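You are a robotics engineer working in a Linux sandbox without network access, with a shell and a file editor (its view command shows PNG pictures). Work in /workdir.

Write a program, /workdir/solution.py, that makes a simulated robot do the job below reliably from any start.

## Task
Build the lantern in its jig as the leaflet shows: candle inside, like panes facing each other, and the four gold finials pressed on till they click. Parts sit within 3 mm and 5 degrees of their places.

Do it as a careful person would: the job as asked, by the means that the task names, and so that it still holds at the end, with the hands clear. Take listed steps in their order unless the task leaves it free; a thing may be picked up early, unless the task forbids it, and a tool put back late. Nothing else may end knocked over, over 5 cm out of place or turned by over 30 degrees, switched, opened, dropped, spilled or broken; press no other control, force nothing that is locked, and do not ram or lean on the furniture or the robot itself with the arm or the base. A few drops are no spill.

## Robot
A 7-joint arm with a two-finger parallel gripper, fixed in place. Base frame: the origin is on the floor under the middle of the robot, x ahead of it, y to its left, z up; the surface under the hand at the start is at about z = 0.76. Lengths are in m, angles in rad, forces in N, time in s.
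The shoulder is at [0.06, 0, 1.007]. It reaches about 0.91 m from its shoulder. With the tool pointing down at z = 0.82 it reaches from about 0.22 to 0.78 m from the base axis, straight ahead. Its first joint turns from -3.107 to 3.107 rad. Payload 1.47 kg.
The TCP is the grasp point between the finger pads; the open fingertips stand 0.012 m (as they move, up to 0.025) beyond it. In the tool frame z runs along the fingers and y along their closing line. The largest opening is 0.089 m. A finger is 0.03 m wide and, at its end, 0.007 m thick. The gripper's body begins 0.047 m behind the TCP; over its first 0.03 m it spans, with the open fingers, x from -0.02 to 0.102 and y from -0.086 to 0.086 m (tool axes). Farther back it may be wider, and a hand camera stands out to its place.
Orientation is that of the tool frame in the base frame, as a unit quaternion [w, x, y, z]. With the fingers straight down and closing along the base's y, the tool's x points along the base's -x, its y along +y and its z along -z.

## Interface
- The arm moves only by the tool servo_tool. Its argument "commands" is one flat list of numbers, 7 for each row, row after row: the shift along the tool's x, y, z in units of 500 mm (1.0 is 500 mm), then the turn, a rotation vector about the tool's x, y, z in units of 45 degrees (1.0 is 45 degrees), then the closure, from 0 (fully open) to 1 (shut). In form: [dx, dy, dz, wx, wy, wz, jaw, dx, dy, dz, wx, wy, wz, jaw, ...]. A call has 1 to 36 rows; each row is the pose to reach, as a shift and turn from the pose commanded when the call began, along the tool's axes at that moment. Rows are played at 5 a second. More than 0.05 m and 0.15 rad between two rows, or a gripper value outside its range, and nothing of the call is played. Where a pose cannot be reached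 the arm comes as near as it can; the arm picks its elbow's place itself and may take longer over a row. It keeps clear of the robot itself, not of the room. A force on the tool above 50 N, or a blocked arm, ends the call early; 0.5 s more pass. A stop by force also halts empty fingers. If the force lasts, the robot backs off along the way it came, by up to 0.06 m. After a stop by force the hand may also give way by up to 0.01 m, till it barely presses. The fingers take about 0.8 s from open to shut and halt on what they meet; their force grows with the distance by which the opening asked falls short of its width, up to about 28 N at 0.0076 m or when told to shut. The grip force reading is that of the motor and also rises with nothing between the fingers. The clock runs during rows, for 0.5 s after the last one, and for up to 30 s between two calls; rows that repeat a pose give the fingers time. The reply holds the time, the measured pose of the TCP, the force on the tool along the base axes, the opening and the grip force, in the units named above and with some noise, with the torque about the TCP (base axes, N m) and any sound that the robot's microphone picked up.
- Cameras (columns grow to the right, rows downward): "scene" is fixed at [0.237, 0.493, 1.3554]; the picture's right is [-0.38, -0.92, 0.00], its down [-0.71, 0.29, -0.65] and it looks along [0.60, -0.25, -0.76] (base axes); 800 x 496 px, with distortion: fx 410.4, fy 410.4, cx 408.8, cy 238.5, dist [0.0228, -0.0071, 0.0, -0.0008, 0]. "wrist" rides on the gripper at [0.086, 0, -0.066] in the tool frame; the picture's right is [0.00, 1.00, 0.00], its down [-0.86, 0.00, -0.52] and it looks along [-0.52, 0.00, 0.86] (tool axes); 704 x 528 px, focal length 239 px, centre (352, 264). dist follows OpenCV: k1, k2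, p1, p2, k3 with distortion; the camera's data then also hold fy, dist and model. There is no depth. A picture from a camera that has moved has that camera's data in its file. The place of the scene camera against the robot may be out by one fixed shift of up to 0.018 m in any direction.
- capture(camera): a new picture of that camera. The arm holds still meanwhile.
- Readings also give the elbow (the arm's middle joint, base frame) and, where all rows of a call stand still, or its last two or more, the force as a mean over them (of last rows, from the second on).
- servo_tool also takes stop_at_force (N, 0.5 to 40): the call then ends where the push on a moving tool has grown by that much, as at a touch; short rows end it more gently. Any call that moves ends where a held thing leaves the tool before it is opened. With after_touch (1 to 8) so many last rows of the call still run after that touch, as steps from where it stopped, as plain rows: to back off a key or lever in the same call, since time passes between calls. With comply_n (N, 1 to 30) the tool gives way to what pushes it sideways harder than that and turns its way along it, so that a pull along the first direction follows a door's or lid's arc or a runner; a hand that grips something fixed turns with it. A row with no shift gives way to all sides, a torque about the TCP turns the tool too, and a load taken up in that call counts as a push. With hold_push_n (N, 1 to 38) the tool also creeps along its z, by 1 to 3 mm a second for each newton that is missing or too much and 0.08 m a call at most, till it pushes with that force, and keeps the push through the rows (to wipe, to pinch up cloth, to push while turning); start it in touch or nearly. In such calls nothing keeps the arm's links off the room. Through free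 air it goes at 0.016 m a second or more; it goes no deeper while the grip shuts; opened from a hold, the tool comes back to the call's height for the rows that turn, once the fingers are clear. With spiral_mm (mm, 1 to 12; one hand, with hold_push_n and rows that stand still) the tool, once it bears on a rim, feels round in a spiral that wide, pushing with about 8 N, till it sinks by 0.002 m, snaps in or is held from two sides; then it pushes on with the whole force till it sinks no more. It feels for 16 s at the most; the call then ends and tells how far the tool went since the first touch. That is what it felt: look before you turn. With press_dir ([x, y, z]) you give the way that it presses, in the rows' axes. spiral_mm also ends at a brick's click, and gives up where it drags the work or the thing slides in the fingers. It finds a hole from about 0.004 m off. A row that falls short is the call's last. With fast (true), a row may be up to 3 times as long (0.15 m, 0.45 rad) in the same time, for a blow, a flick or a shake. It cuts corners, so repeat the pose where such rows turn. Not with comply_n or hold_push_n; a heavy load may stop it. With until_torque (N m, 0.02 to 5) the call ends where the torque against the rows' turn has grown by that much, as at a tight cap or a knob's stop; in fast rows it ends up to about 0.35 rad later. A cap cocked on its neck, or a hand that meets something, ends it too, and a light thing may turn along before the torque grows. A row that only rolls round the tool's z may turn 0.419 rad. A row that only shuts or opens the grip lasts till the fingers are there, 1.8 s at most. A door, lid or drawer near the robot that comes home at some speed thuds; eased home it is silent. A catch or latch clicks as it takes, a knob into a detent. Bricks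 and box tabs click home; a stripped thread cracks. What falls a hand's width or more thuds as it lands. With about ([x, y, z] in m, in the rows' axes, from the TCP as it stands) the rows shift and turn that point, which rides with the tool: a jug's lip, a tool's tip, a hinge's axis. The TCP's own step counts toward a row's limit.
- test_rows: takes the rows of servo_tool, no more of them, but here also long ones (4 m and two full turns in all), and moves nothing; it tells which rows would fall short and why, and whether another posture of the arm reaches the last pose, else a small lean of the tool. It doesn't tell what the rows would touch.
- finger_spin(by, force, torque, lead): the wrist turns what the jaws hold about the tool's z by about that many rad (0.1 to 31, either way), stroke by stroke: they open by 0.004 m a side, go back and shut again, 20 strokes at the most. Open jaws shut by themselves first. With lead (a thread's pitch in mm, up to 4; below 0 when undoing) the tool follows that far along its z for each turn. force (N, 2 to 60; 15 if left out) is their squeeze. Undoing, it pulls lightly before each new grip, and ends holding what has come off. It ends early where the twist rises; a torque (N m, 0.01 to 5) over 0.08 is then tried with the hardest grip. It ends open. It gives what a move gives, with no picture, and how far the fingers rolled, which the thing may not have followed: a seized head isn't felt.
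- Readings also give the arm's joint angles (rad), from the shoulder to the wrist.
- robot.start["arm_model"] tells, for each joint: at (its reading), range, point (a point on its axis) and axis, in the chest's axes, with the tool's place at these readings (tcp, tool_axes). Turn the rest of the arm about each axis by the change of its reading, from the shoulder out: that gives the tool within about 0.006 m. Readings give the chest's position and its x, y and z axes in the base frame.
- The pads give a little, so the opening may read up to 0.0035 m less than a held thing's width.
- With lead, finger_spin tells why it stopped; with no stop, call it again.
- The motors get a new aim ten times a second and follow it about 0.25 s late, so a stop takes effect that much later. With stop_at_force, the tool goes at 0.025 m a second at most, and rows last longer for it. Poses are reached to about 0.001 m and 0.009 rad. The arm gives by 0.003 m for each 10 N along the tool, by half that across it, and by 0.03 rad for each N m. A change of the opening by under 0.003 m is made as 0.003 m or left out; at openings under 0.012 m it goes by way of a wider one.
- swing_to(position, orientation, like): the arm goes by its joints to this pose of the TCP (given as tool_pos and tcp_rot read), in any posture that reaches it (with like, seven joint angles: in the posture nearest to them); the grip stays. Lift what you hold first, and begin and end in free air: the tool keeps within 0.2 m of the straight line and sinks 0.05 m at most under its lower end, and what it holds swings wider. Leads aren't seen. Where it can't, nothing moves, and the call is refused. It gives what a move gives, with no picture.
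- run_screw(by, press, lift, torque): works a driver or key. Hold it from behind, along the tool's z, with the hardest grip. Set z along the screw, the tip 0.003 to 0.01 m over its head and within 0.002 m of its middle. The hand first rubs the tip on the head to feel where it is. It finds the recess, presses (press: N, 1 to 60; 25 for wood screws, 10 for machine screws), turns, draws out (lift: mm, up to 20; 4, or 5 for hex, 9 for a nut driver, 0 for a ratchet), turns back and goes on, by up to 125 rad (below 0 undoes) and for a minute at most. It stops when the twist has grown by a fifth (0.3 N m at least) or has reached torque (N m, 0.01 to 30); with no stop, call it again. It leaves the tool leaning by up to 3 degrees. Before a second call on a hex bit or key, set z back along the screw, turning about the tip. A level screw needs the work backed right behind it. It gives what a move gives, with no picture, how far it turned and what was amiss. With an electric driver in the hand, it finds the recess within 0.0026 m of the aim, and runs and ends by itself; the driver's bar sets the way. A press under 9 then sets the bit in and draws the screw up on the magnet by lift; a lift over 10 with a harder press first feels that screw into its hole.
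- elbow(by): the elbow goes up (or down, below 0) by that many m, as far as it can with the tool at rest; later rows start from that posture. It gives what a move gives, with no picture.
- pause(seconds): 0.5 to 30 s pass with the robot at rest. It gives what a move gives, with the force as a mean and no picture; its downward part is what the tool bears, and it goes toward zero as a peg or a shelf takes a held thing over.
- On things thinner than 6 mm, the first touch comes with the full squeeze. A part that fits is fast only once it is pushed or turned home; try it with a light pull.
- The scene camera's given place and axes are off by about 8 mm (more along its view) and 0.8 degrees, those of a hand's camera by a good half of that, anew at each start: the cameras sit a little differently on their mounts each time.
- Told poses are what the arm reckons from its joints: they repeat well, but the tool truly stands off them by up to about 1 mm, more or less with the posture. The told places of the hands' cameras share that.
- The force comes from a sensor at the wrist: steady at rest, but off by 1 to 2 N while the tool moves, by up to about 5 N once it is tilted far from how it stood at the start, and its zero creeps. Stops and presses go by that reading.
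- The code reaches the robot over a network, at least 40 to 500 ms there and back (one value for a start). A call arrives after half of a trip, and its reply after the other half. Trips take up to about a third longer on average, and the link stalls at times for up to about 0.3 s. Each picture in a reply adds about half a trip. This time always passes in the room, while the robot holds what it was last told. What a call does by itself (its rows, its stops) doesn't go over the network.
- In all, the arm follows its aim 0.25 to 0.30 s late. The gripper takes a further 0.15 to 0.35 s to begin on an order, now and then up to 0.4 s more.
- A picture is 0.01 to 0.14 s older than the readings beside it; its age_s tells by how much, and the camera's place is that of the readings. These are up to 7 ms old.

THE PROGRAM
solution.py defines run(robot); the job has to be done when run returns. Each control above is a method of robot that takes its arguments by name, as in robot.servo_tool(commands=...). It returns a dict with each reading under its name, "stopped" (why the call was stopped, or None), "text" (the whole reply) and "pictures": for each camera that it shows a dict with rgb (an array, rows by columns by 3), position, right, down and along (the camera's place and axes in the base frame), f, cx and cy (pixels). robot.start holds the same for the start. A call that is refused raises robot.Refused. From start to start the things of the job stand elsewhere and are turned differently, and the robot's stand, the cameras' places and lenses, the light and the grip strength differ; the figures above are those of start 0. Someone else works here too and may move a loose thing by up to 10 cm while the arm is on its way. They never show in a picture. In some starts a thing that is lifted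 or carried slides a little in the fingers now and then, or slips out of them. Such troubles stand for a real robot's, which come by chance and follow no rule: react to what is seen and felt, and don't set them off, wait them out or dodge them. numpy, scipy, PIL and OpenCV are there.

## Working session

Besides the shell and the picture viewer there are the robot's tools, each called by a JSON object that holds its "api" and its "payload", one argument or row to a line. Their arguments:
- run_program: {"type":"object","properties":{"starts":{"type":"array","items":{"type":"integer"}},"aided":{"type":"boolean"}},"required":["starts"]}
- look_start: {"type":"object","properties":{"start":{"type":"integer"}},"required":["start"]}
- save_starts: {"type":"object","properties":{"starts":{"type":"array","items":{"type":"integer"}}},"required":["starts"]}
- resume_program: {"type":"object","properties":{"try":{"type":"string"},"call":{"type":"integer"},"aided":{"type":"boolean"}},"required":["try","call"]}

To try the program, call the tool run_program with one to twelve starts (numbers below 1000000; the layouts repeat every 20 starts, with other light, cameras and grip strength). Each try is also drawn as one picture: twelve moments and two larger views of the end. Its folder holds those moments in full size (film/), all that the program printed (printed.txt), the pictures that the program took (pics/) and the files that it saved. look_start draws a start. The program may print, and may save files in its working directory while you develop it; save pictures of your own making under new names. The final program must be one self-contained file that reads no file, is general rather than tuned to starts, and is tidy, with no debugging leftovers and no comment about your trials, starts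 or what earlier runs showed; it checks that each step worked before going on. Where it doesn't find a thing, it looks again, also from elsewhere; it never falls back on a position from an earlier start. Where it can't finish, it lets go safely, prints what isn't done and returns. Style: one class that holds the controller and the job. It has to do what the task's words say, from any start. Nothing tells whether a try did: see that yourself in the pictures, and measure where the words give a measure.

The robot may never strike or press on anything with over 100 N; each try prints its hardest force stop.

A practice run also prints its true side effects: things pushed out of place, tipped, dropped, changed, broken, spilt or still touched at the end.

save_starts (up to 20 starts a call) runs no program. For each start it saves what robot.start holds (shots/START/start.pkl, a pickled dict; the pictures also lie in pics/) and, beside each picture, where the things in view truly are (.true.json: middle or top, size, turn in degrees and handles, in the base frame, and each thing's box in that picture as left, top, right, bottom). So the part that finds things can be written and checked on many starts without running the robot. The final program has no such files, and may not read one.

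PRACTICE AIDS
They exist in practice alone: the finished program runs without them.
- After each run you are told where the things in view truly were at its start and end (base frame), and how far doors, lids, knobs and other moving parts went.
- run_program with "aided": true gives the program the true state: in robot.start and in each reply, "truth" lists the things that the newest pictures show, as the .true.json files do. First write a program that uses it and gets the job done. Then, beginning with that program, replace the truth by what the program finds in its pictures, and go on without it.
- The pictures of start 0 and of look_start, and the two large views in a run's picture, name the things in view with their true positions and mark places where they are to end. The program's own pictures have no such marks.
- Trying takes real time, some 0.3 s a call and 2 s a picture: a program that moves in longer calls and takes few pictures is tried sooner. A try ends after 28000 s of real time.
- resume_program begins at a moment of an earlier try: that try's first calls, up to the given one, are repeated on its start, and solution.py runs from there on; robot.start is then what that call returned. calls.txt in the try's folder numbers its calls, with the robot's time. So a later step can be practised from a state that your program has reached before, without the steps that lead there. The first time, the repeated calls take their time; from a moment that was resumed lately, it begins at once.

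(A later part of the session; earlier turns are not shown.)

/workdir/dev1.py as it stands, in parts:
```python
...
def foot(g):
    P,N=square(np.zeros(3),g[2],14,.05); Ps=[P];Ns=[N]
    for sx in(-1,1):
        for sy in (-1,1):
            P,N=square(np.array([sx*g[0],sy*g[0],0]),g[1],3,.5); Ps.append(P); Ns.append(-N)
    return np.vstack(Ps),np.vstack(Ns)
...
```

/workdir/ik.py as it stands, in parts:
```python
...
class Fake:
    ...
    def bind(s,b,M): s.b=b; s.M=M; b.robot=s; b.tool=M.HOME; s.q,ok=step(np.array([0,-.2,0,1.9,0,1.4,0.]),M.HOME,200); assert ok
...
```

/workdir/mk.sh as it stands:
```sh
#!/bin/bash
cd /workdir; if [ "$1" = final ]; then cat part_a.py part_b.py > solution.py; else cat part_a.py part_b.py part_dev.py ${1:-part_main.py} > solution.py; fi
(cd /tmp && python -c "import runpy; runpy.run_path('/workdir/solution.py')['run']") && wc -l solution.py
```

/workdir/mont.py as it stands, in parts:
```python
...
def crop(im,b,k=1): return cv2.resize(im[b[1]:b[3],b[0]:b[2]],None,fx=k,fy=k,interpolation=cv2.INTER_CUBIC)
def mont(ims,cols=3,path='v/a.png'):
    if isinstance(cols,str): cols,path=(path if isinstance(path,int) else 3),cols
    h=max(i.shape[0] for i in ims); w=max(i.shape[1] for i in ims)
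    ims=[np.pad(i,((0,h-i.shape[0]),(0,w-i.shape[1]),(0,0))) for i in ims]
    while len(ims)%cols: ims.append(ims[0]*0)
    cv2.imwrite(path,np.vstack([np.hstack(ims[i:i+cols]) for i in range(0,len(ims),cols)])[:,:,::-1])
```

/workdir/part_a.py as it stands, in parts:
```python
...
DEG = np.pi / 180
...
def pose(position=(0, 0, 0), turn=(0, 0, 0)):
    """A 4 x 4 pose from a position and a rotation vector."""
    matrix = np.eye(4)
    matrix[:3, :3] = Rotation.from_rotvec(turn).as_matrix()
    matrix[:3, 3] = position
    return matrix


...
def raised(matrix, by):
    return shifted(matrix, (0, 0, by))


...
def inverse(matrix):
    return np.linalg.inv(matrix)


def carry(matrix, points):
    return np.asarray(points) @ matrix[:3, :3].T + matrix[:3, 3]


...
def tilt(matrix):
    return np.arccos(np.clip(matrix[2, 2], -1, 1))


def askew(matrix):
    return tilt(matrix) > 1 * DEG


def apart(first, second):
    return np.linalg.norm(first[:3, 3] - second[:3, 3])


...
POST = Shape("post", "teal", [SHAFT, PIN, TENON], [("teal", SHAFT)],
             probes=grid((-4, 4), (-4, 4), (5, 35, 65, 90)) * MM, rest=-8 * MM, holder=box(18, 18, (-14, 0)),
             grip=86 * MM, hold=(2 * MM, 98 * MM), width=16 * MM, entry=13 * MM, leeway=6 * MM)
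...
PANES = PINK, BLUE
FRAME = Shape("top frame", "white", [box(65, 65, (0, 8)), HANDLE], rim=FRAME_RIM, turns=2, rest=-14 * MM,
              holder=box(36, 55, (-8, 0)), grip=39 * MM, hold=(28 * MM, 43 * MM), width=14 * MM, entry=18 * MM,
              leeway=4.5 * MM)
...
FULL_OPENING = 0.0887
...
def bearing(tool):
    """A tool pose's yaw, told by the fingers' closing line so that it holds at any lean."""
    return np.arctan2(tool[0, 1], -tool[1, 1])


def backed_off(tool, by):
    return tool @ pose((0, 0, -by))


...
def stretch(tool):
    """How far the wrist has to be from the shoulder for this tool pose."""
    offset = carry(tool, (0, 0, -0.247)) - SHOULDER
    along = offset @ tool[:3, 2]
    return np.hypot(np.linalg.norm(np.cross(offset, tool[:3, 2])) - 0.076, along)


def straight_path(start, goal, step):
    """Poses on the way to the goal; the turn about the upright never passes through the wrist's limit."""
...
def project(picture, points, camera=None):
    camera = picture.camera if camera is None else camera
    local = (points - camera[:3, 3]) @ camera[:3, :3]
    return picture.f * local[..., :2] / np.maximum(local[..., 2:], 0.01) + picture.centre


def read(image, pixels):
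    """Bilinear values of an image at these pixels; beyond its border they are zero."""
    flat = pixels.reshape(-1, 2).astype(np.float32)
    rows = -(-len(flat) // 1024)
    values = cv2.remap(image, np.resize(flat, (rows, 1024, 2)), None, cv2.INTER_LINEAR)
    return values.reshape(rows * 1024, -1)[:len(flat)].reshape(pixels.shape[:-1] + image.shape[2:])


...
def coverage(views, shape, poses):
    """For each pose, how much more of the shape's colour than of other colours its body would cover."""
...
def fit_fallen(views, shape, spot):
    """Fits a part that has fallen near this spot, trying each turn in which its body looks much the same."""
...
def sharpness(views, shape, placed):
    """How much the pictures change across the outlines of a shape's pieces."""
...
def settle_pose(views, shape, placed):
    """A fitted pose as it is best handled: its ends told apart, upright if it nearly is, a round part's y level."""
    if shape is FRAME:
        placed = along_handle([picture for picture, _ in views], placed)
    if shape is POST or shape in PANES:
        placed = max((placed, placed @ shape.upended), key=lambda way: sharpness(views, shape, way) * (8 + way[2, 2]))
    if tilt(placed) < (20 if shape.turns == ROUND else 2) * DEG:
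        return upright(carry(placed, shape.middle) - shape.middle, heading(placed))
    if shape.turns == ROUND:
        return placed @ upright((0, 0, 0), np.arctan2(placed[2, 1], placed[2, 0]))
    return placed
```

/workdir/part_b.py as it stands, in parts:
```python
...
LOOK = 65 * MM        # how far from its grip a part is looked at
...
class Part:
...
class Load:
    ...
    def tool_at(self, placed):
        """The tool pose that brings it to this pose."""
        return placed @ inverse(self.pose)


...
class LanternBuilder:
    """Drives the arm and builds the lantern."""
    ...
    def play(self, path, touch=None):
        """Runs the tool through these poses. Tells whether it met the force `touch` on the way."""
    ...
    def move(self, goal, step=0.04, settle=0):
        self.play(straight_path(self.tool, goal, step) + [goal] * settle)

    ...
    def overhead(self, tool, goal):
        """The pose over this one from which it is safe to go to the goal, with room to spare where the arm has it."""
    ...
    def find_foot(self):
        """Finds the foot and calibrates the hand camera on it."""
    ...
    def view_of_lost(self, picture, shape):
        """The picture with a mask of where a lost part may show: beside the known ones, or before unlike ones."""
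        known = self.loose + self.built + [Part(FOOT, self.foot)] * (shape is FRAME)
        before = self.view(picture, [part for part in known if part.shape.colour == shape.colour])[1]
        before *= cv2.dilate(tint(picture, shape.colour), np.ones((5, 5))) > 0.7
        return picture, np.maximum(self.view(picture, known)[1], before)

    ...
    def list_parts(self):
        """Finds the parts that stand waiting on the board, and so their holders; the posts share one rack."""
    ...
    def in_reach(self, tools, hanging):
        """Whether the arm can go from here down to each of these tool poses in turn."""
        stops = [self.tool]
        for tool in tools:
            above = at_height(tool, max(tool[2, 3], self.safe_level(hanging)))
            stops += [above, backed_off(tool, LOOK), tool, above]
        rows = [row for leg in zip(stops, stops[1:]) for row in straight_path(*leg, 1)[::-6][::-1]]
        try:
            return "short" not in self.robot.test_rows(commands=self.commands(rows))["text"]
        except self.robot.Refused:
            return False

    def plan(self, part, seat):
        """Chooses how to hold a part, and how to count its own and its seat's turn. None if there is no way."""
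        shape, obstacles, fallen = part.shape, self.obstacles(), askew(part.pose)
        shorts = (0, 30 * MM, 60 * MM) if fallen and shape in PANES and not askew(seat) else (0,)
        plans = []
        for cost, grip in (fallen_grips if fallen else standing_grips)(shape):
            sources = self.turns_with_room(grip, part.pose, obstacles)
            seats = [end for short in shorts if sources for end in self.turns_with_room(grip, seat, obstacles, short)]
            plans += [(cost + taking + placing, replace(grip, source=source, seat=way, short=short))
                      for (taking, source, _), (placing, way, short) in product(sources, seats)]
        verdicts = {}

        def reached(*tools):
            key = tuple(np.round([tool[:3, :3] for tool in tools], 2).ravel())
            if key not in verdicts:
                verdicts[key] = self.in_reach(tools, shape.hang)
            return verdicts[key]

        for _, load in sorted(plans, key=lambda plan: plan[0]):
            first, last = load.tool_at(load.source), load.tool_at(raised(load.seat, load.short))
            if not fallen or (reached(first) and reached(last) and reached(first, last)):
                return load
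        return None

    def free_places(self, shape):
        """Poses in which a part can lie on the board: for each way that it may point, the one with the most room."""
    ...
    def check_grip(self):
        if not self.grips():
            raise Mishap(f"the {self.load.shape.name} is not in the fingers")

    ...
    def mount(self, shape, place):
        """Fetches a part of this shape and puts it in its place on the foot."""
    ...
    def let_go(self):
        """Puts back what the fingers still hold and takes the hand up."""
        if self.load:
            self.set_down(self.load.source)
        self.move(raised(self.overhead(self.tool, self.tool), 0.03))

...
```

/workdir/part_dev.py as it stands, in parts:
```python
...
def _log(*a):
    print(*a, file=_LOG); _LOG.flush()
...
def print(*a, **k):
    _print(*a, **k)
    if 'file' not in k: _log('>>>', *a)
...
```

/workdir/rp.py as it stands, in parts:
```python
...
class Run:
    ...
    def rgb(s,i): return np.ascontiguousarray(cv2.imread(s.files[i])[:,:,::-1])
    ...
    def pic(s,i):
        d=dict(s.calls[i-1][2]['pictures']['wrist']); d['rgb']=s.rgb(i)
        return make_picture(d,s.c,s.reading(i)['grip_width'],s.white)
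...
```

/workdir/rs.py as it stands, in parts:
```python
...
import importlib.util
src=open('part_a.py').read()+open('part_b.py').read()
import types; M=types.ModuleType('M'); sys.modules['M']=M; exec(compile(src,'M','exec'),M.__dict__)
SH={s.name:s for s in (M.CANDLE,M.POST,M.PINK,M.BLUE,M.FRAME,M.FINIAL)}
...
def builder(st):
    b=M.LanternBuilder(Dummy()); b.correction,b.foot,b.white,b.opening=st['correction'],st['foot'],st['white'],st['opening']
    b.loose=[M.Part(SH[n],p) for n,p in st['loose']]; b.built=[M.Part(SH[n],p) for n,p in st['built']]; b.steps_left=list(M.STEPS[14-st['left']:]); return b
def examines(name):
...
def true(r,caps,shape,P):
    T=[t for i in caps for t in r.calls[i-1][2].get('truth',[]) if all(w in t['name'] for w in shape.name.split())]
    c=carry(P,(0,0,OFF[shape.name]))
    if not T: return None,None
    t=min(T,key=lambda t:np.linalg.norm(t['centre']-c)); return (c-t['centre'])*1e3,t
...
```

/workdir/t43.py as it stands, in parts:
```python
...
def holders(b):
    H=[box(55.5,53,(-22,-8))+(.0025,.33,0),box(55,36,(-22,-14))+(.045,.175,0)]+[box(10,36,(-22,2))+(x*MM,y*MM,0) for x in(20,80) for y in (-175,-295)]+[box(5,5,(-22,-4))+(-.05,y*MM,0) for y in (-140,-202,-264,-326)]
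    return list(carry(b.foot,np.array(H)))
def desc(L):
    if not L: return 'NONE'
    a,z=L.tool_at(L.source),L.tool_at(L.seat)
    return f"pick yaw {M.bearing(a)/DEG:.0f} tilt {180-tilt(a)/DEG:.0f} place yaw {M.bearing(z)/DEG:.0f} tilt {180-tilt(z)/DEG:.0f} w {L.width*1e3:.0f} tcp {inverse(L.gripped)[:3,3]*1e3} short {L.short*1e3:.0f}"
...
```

View /workdir/v/a.png

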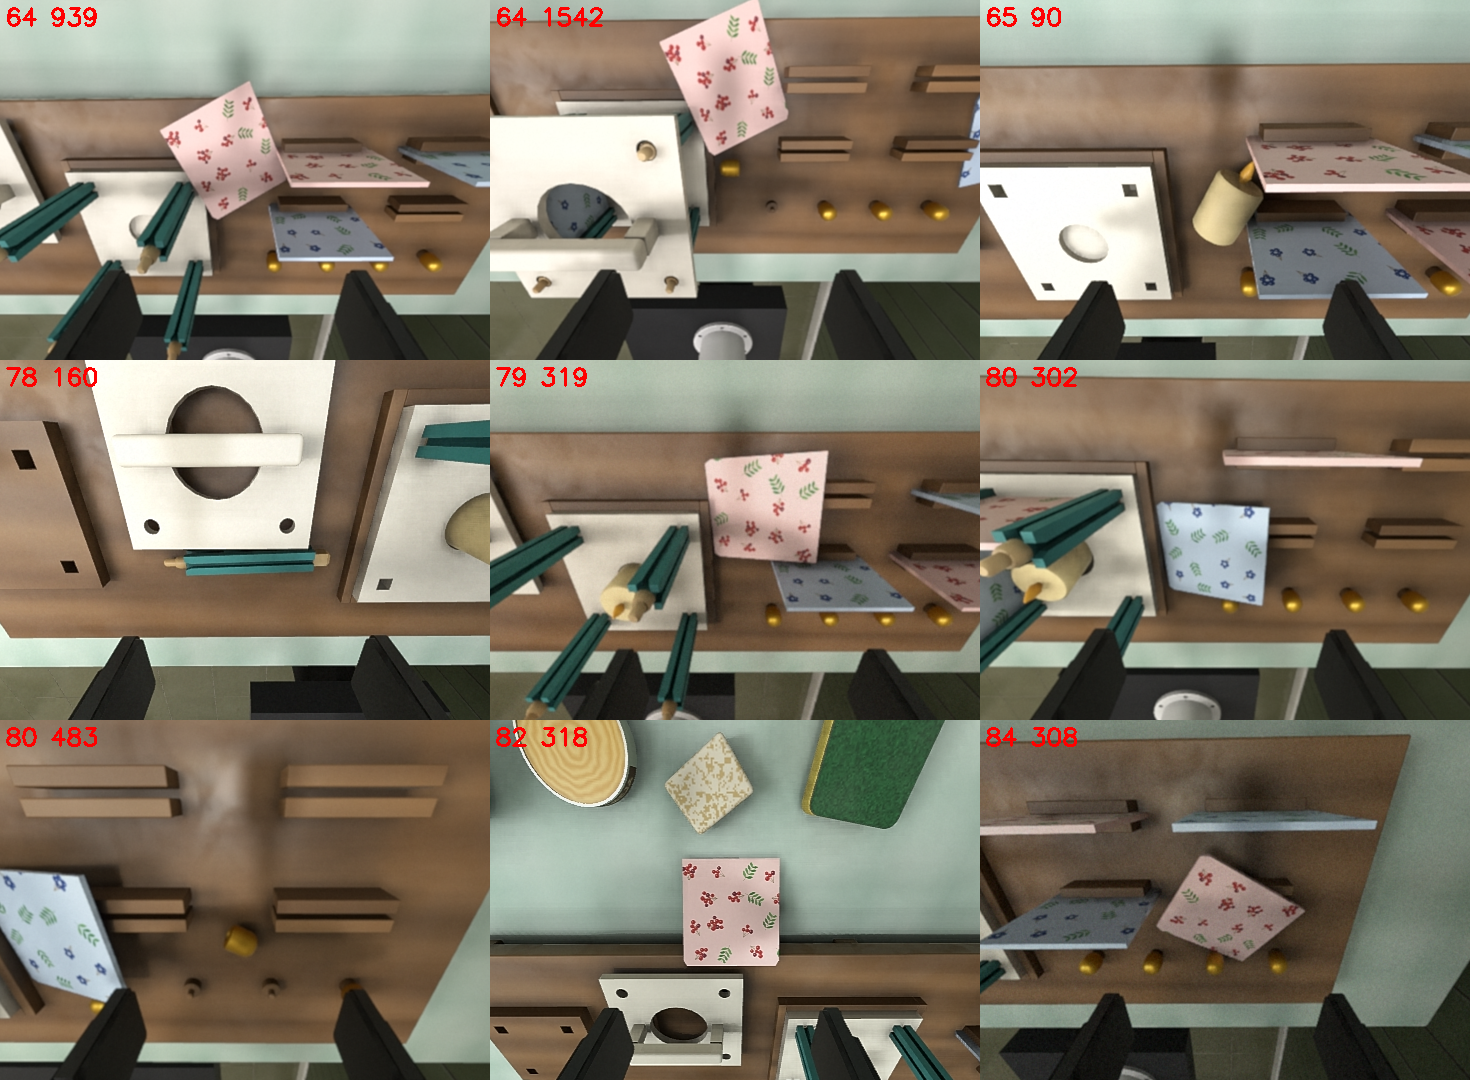

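```bash
cd /workdir && cat > t45.py <<'E'
from t43 import *
for what,n,st,a in pickle.load(open('runs/023_start82/states.pkl','rb')):
    if what=='plan' and n>=318:
        part=M.Part(SH[a[0][0]],a[0][1]); b=builder(st); b.holders=holders(b); f=Fake(); f.bind(b,M); print(n,b.foot[:3,3],part.pose[:3,2])
        ir=b.in_reach
        def spy(tools,h):
            r=ir(tools,h); print('   ',r,[(t[:3,3].round(2),t[:3,2].round(2),round(M.bearing(t)/DEG),round(M.stretch(t),2)) for t in tools]); return r
        b.in_reach=spy
        print(desc(b.plan(part,a[1])))
        for P in b.free_places(part.shape):
            print('place',carry(inverse(b.foot)@P,part.shape.middle)*1e3,P[:3,2]); L=b.plan(part,P); print(desc(L))
            if L: print(desc(b.plan(M.Part(part.shape,P),a[1])))
        break
E
python t45.py | cut -c1-220
```

```text
318 [ 0.47 -0.08  0.82] [-0.88  0.    0.47]
    True [(array([0.61, 0.04, 0.81]), array([ 0.29, -0.  , -0.96]), 0, np.float64(0.41))]
    False [(array([ 0.53, -0.08,  0.96]), array([-0.71,  0.  , -0.71]), 0, np.float64(0.62))]
    True [(array([0.6 , 0.04, 0.81]), array([ 0.03, -0.  , -1.  ]), 0, np.float64(0.46))]
    False [(array([ 0.53, -0.08,  0.97]), array([-0.87,  0.  , -0.5 ]), 0, np.float64(0.67))]
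    True [(array([0.6 , 0.04, 0.81]), array([-0.23, -0.  , -0.97]), 0, np.float64(0.53))]
    False [(array([ 0.53, -0.08,  0.96]), array([-0.97,  0.  , -0.26]), 0, np.float64(0.7))]
    False [(array([0.61, 0.04, 0.81]), array([-0.47, -0.  , -0.88]), 0, np.float64(0.6))]
NONE
place [-85.  150.  -20.5] [-0. -1.  0.]
    False [(array([0.62, 0.04, 0.8 ]), array([-0.47, -0.  , -0.88]), 0, np.float64(0.61))]
NONE
place [-85.  150.  -20.5] [0. 1. 0.]
    False [(array([0.61, 0.04, 0.81]), array([-0.47, -0.  , -0.88]), 0, np.float64(0.6))]
NONE
place [-85.  135.  -20.5] [ 1. -0.  0.]
NONE
place [-85.  135.  -20.5] [-1.  0.  0.]
    True [(array([0.6 , 0.04, 0.81]), array([ 0.03, -0.  , -1.  ]), 0, np.float64(0.46))]
    False [(array([0.35, 0.05, 0.81]), array([ 0.5 , -0.  , -0.87]), 0, np.float64(0.11))]
    False [(array([0.61, 0.04, 0.81]), array([-0.47, -0.  , -0.88]), 0, np.float64(0.6))]
NONE
```

```bash
cd /workdir && python - <<'E'
def sub(s,a,b,n=1):
    assert s.count(a)==n,(s.count(a),a); return s.replace(a,b)
B=open('part_b.py').read()
B=sub(B,"stops += [above, backed_off(tool, LOOK), tool, above]","stops += [above, tool, above]")
B=sub(B,'''            first, last = load.tool_at(load.source), load.tool_at(raised(load.seat, load.short))
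            if not fallen or (reached(first) and reached(last) and reached(first, last)):
''','''            first, last = load.tool_at(load.source), load.tool_at(raised(load.seat, load.short))
            if not fallen or (reached(backed_off(first, LOOK), first) and reached(last) and reached(first, last)):
''')
open('part_b.py','w').write(B)
E
cat > t46.py <<'E'
from rs import *
import glob,os
ims=[]; out=[]
for d in sorted(glob.glob('runs/02[03]_*')+glob.glob('runs/019*')):
    if not os.path.exists(d+'/states.pkl'): continue
    try: ex=list(examines(d[5:]))
    except Exception as e: print(d,e); continue
    for r,b,shape,spot,caps in ex:
        if shape not in M.PANES+(M.POST,): continue
        views=[b.view_of_lost(r.pic(i),shape) for i in caps]
        f=M.fit_fallen(views,shape,spot)
        if f.share<.55 or tilt(f.pose)<.05: continue
        ways=[f.pose,f.pose@shape.upended]; sh=[M.sharpness(views,shape,w) for w in ways]; cv=M.coverage(views,shape,ways)
        e,t=true(r,caps,shape,f.pose)
        print(len(out),d[5:],caps[0],shape.name,f'tilt {tilt(f.pose)/DEG:.0f} true {t and t["tilt"]} sharp {sh[0]/sh[1]:.3f} cov {cv[0]-cv[1]:.1f}')
        out.append((d,shape.name,f.pose,[(v[0],v[1]) for v in views]))
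        p=views[1][0]; c=project(p,carry(f.pose,shape.middle)).astype(int); im=p.rgb.clip(0,255).astype(np.uint8).copy(); cv2.circle(im,tuple(project(p,carry(f.pose,(0,0,.01))).astype(int)),3,(255,0,255),-1)
        im=crop(np.pad(im,((100,100),(100,100),(0,0))),(c[0]+10,c[1]+10,c[0]+190,c[1]+190),1.7).copy(); cv2.putText(im,str(len(out)-1),(5,25),0,.8,(255,0,0),2); ims.append(im)
pickle.dump(out,open('/tmp/ends.pkl','wb')); mont(ims,6)
E
python t46.py
```

```text
0 020_start64 619 post tilt 91 true 90 sharp 1.118 cov -38.1
1 020_start64 931 pink pane tilt 90 true 90 sharp 1.023 cov -16.0
2 020_start64 1047 blue pane tilt 90 true 90 sharp 1.061 cov 33.8
3 020_start64 1060 blue pane tilt 90 true 90 sharp 1.048 cov -12.8
4 020_start64 1111 blue pane tilt 90 true 90 sharp 1.053 cov 24.5
5 020_start64 1124 blue pane tilt 90 true 90 sharp 1.046 cov 51.2
6 020_start64 1137 blue pane tilt 89 true 90 sharp 1.066 cov 81.8
7 020_start64 1183 blue pane tilt 89 true 90 sharp 1.060 cov 5.9
8 020_start64 1229 blue pane tilt 90 true 90 sharp 1.062 cov 37.4
9 020_start64 1275 blue pane tilt 89 true 90 sharp 1.056 cov 54.2
10 020_start64 1288 blue pane tilt 90 true 90 sharp 1.050 cov 31.0
11 020_start65 268 pink pane tilt 4 true 4 sharp 1.052 cov 72.5
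12 020_start65 376 blue pane tilt 15 true 15 sharp 1.014 cov 43.9
13 023_start78 152 post tilt 91 true 90 sharp 1.186 cov 16.5
14 023_start79 311 pink pane tilt 70 true 71 sharp 1.024 cov 7.4
15 023_start79 419 blue pane tilt 90 true 90 sharp 1.063 cov 15.9
16 023_start80 294 blue pane tilt 69 true 69 sharp 1.026 cov 51.4
17 023_start81 247 pink pane tilt 16 true 16 sharp 1.036 cov 28.4
18 023_start81 383 pink pane tilt 90 true 90 sharp 1.031 cov 25.8
19 023_start82 159 post tilt 90 true 90 sharp 0.804 cov 17.3
20 023_start82 310 pink pane tilt 118 true 118 sharp 1.070 cov 16.7
21 023_start83 268 post tilt 90 true 90 sharp 1.206 cov -30.3
22 023_start84 177 post tilt 90 true 90 sharp 0.938 cov -26.4
23 023_start84 300 pink pane tilt 101 true 101 sharp 1.054 cov 62.7
24 023_start85 152 post tilt 90 true 90 sharp 0.857 cov 14.8
25 023_start85 319 blue pane tilt 5 true 5 sharp 0.996 cov 24.9
```

View /workdir/v/a.png

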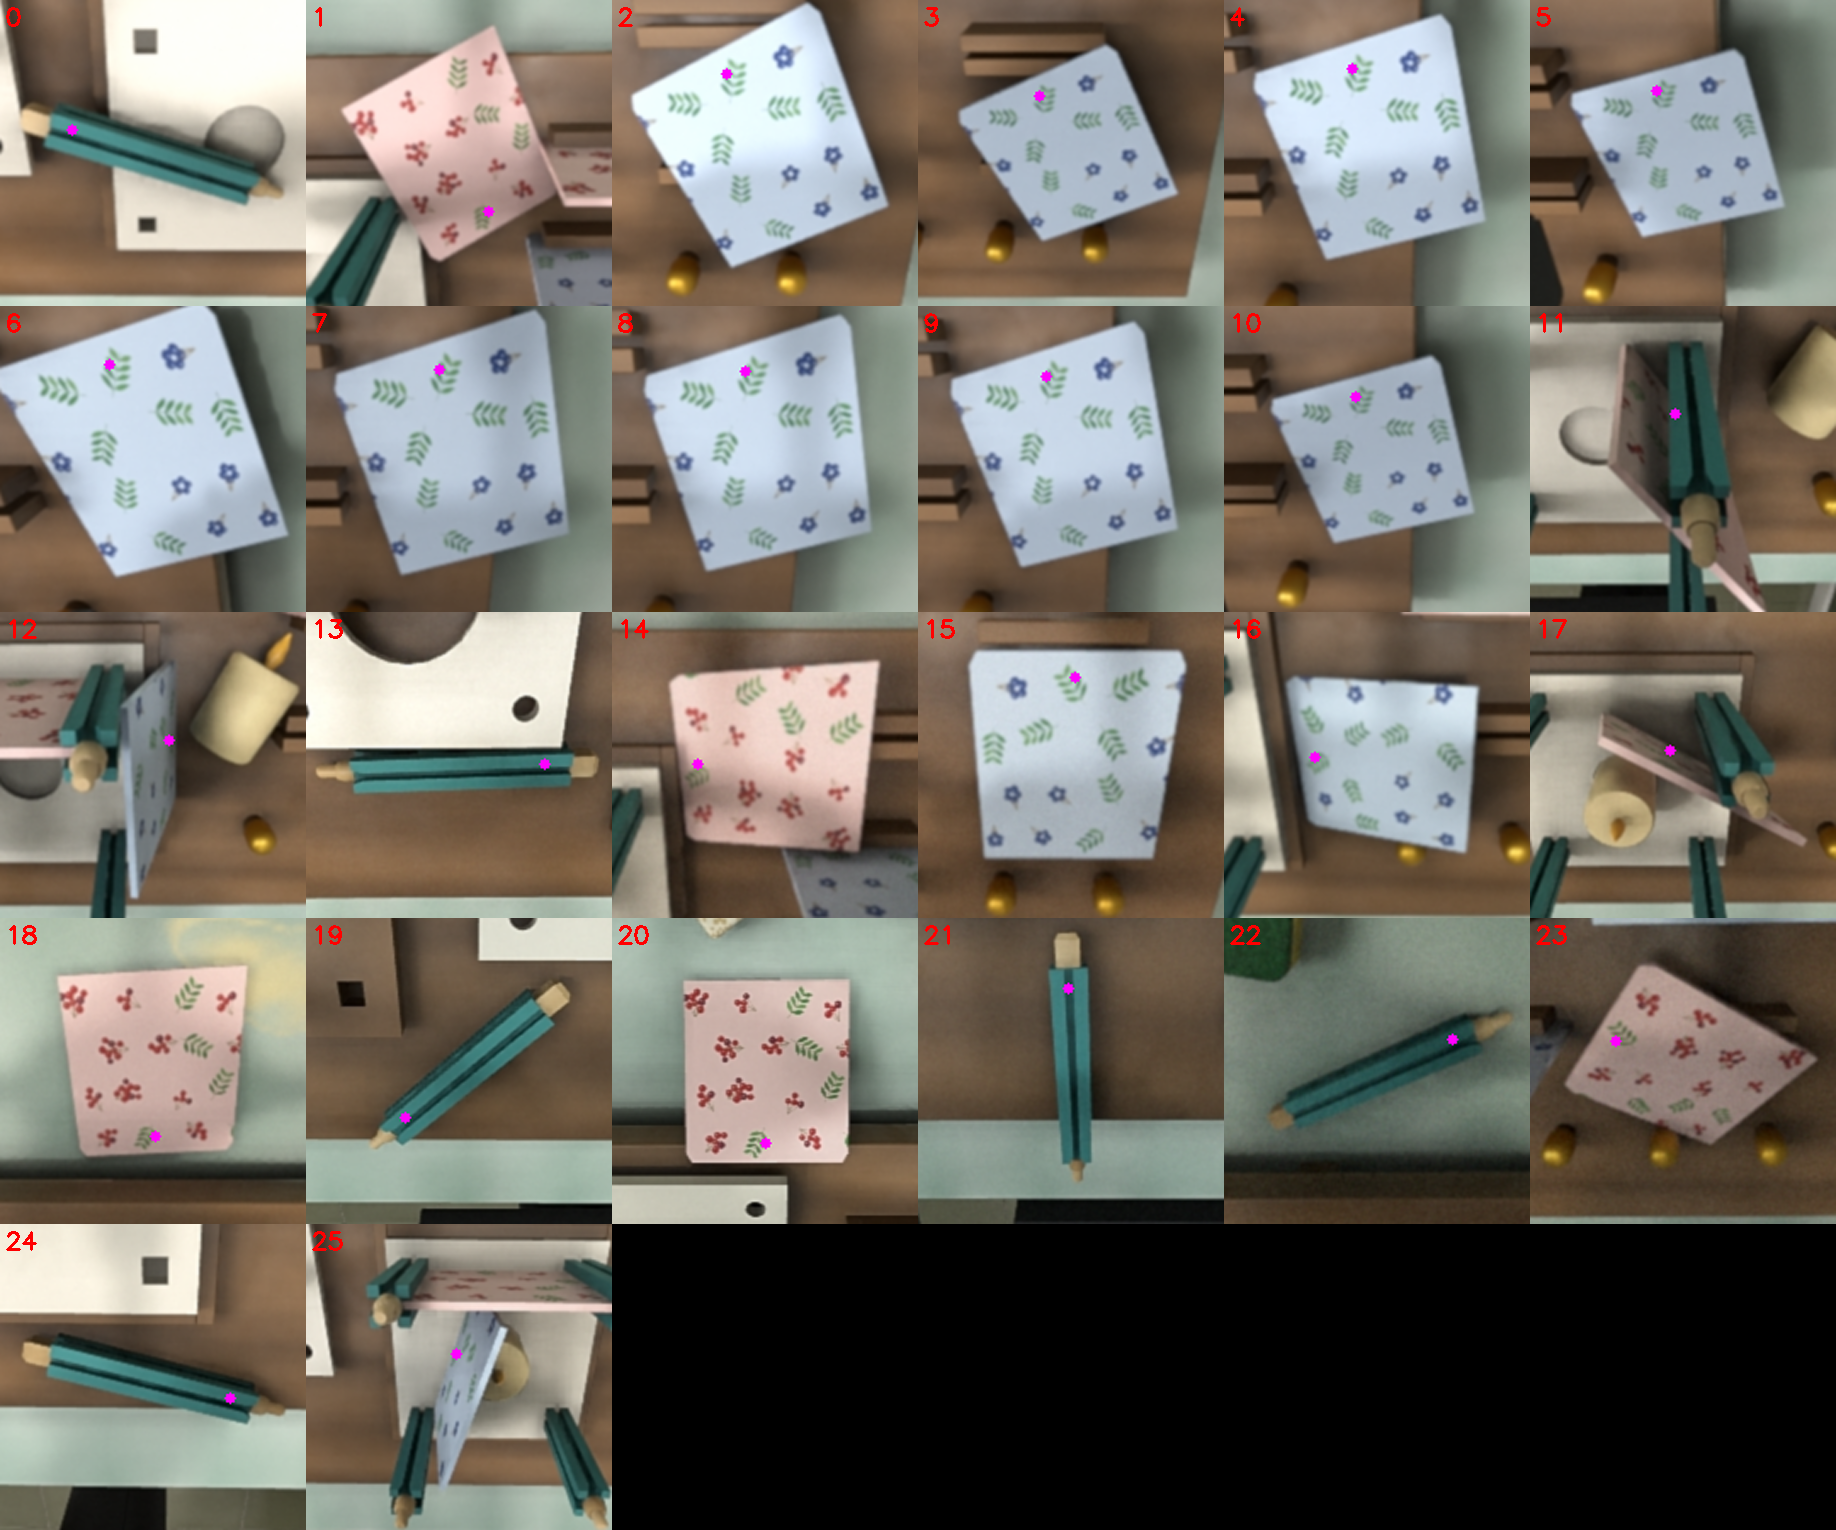

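```bash
cd /workdir && sed -i 's/\* (8 + way\[2, 2\]))/* (60 + way[2, 2]))/' part_a.py && grep -n "60 + way" part_a.py | awk '{print length($0)}' && python t43.py f 023_start8[1-4] | cut -c1-220; cat mkres.py; cat part_drop.py | head -5; tail -32 runs/019_start59/log.txt | cut -c1-170
```

```text
123
023_start81 255 pink pane [ 34.79 -33.04  46.71] tilt 16: pick yaw -30 tilt 16 place yaw -0 tilt 0 w 86 tcp [-0.    0.   91.87] short 60 [3 tests 3s]
023_start81 391 pink pane [ 180.88 -141.54  -59.61] tilt 90: pick yaw 3 tilt 0 place yaw 90 tilt 0 w 86 tcp [ -0.   -11.87  80.  ] short 0
      STAGE [-85.  150.  -20.5] -> pick yaw 90 tilt 0 place yaw -0 tilt 90 w 86 tcp [ -0.   -11.87  95.  ] short 60 [15 tests 6s]
023_start82 167 post [-76.09 248.67 -13.02] tilt 90: pick yaw 133 tilt 15 place yaw -0 tilt 75 w 16 tcp [-23.49   0.    88.3 ] short 0 [3 tests 1s]
023_start82 318 pink pane [160.07 120.83 -37.66] tilt 62: pick yaw 0 tilt 17 place yaw -0 tilt 45 w 86 tcp [ 0.   14.05 79.05] short 60 [3 tests 1s]
023_start83 276 post [-91.62 147.75 -13.84] tilt 90: pick yaw 3 tilt 30 place yaw -90 tilt 60 w 16 tcp [24.53  0.   96.16] short 0 [4 tests 1s]
023_start84 185 post [179.55 -34.52 -54.26] tilt 90: pick yaw -65 tilt 15 place yaw 0 tilt 75 w 16 tcp [-23.49   0.    88.3 ] short 0 [6 tests 1s]
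023_start84 308 pink pane [   0.96 -276.26    0.67] tilt 101: NONE [10 tests 6s]
"""mkres.py run nbuilt [extra code]: dev main that restores the state of a recorded run"""
from rp import *
r=Run(sys.argv[1]); n=int(sys.argv[2]); code=sys.argv[3] if len(sys.argv)>3 else ''
w=measure_white([r.pic(i) for i in r.caps[1:8]],r.foot)
open('part_res.py','w').write(f'''
def _main(b):
    b.correction=np.array({r.c.tolist()}); b.foot=np.array({r.foot.tolist()}); b.white=np.array({w.tolist()})
    b.opening=b.reading['grip_width']; b.find_foot=lambda: None
    b.built=[Part(s,b.foot@p) for s,p in STEPS[:{n}]]; b.steps_left=list(STEPS[{n}:])
    {code}
    b.build()
''')
import os as _os
_R = np.random.default_rng(int.from_bytes(_os.urandom(4), 'little'))
_DROP = {'n': 0, 'which': set()}
_cross = LanternBuilder.cross
def _dcross(b, goal):
{'stopped': None, 'text': 'every row is in reach', 'every row is in reach': '', 'truth': [{'name': 'battery candle', 'centre': [0.395, 0.145, 0.832], 'size': [0.038, 0.03
(0.47, 0, 0.92) 45  . . . . . . .
(0.47, 0, 0.92) -45  . . . . . . .
(0.47, 0, 0.92) 60  . . . . . . .
(0.47, 0, 0.92) -60  . . . . . . .
{'stopped': None, 'text': 'would fall short: row 9 (row 9: joint 6 at its end (1 is at the shoulder); short by 0.089 m and 0.0 rad; another posture of the arm reaches the
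(0.47, 0, 0.92) 90  . . . X . . .
(0.47, 0, 0.92) -90  . . . X . . .
(0.57, -0.05, 0.92) 45  . . . . . . X
(0.57, -0.05, 0.92) -45  . . X X . . .
(0.57, -0.05, 0.92) 60  . . . . . . X
(0.57, -0.05, 0.92) -60  . . X X X . .
(0.57, -0.05, 0.92) 90  X . . . . . X
(0.57, -0.05, 0.92) -90  . . X X X . .
(0.4, 0.05, 0.92) 45  . . . . . . .
(0.4, 0.05, 0.92) -45  . . . . . . .
(0.4, 0.05, 0.92) 60  . . . . . . .
(0.4, 0.05, 0.92) -60  . . . . . . .
(0.4, 0.05, 0.92) 90  . . . X . . .
(0.4, 0.05, 0.92) -90  . . . . . . .
(0.5, -0.2, 0.82) 45  . . . . . . .
(0.5, -0.2, 0.82) -45  . . . . . . .
(0.5, -0.2, 0.82) 60  . . . . . . X
(0.5, -0.2, 0.82) -60  . . X X . . .
(0.5, -0.2, 0.82) 90  . . . . . . X
(0.5, -0.2, 0.82) -90  . . X X . . .
```

```bash
cd /workdir && python - <<'E'
s=open('part_a.py').read()
s=s.replace("""    if shape is POST or shape in PANES:
        placed = max((placed, placed @ shape.upended), key=lambda way: sharpness(views, shape, way) * (60 + way[2, 2]))
""","""    if shape is POST or shape in PANES:
        ways = placed, placed @ shape.upended
        placed = max(ways, key=lambda way: sharpness(views, shape, way) * (1 + 0.015 * way[2, 2]))
""")
open('part_a.py','w').write(s)
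E
cat > part_drop.py <<'E'
import os as _os
_R = np.random.default_rng(int.from_bytes(_os.urandom(4), 'little'))
_W = set(int(k) for k in _R.choice(14, 4, replace=False, p=np.array([1,2,2,2,2,3,3,3,3,1,2,2,2,2])/32))
_cross = LanternBuilder.cross
def _dcross(b, goal):
    step = 14 - len(b.steps_left)
    if b.load and step in _W and apart(goal, b.tool) > .02:
        _W.discard(step)
        a, z = b.overhead(b.tool, goal), b.overhead(goal, b.tool)
        across = straight_path(a, z, .01); k = int(_R.uniform(.12, .95) * len(across))
        b.move(a); b.move(across[k])
        b.opening = min(b.load.width + .008, FULL_OPENING); b.play([b.tool] * 8); b.opening = 0; b.play([b.tool] * 4)
        _log(f'DROP step {step} {b.load.shape.name} at {carry(inverse(b.foot), b.tool[:3, 3]) * 1e3}')
        b.check_grip()
    _cross(b, goal)
LanternBuilder.cross = _dcross
def _main(b):
    try:
        b.find_foot(); b.list_parts()
        while b.steps_left and (_W or any(askew(p.pose) for p in b.loose)):
            shape = b.steps_left[0][0]
            try:
                b.mount(*b.steps_left[0])
            except GiveUp as e:
                _log('RESULT fail', shape.name, e)
                b.let_go()
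                if shape in (FRAME, POST): break
                lost = [p for p in b.loose if p.shape is shape and askew(p.pose)]
                for p in lost: b.loose.remove(p); b.holders += list(p.boxes)
            b.steps_left.pop(0)
    except (GiveUp, Mishap) as e: print('stop', e)
E
./mk.sh part_drop.py; cat > dg.sh <<'E'
for d in runs/$1_start*; do echo "== $d"; grep "DROP\|RESULT\|FALLEN\|NO PLAN\|examine\|>>>\|set_down\|!!!\|STUCK\|Traceback" $d/log.txt | grep -v "snap None\|thud None" | uniq | cut -c1-${2:-150}; done
E
chmod +x dg.sh
```

```text
Traceback (most recent call last):
  File "<string>", line 1, in <module>
    import runpy; runpy.run_path('/workdir/solution.py')['run']
                  ~~~~~~~~~~~~~~^^^^^^^^^^^^^^^^^^^^^^^^
  File "<frozen runpy>", line 294, in run_path
  File "<frozen runpy>", line 98, in _run_module_code
  File "<frozen runpy>", line 88, in _run_code
  File "/workdir/solution.py", line 1428, in <module>
    _W = set(int(k) for k in _R.choice(14, 4, replace=False, p=np.array([1,2,2,2,2,3,3,3,3,1,2,2,2,2])/32))
                             ~~~~~~~~~^^^^^^^^^^^^^^^^^^^^^^^^^^^^^^^^^^^^^^^^^^^^^^^^^^^^^^^^^^^^^^^^^^^^
  File "numpy/random/_generator.pyx", line 894, in numpy.random._generator.Generator.choice
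ValueError: Probabilities do not sum to 1. See Notes section of docstring for more information.
```

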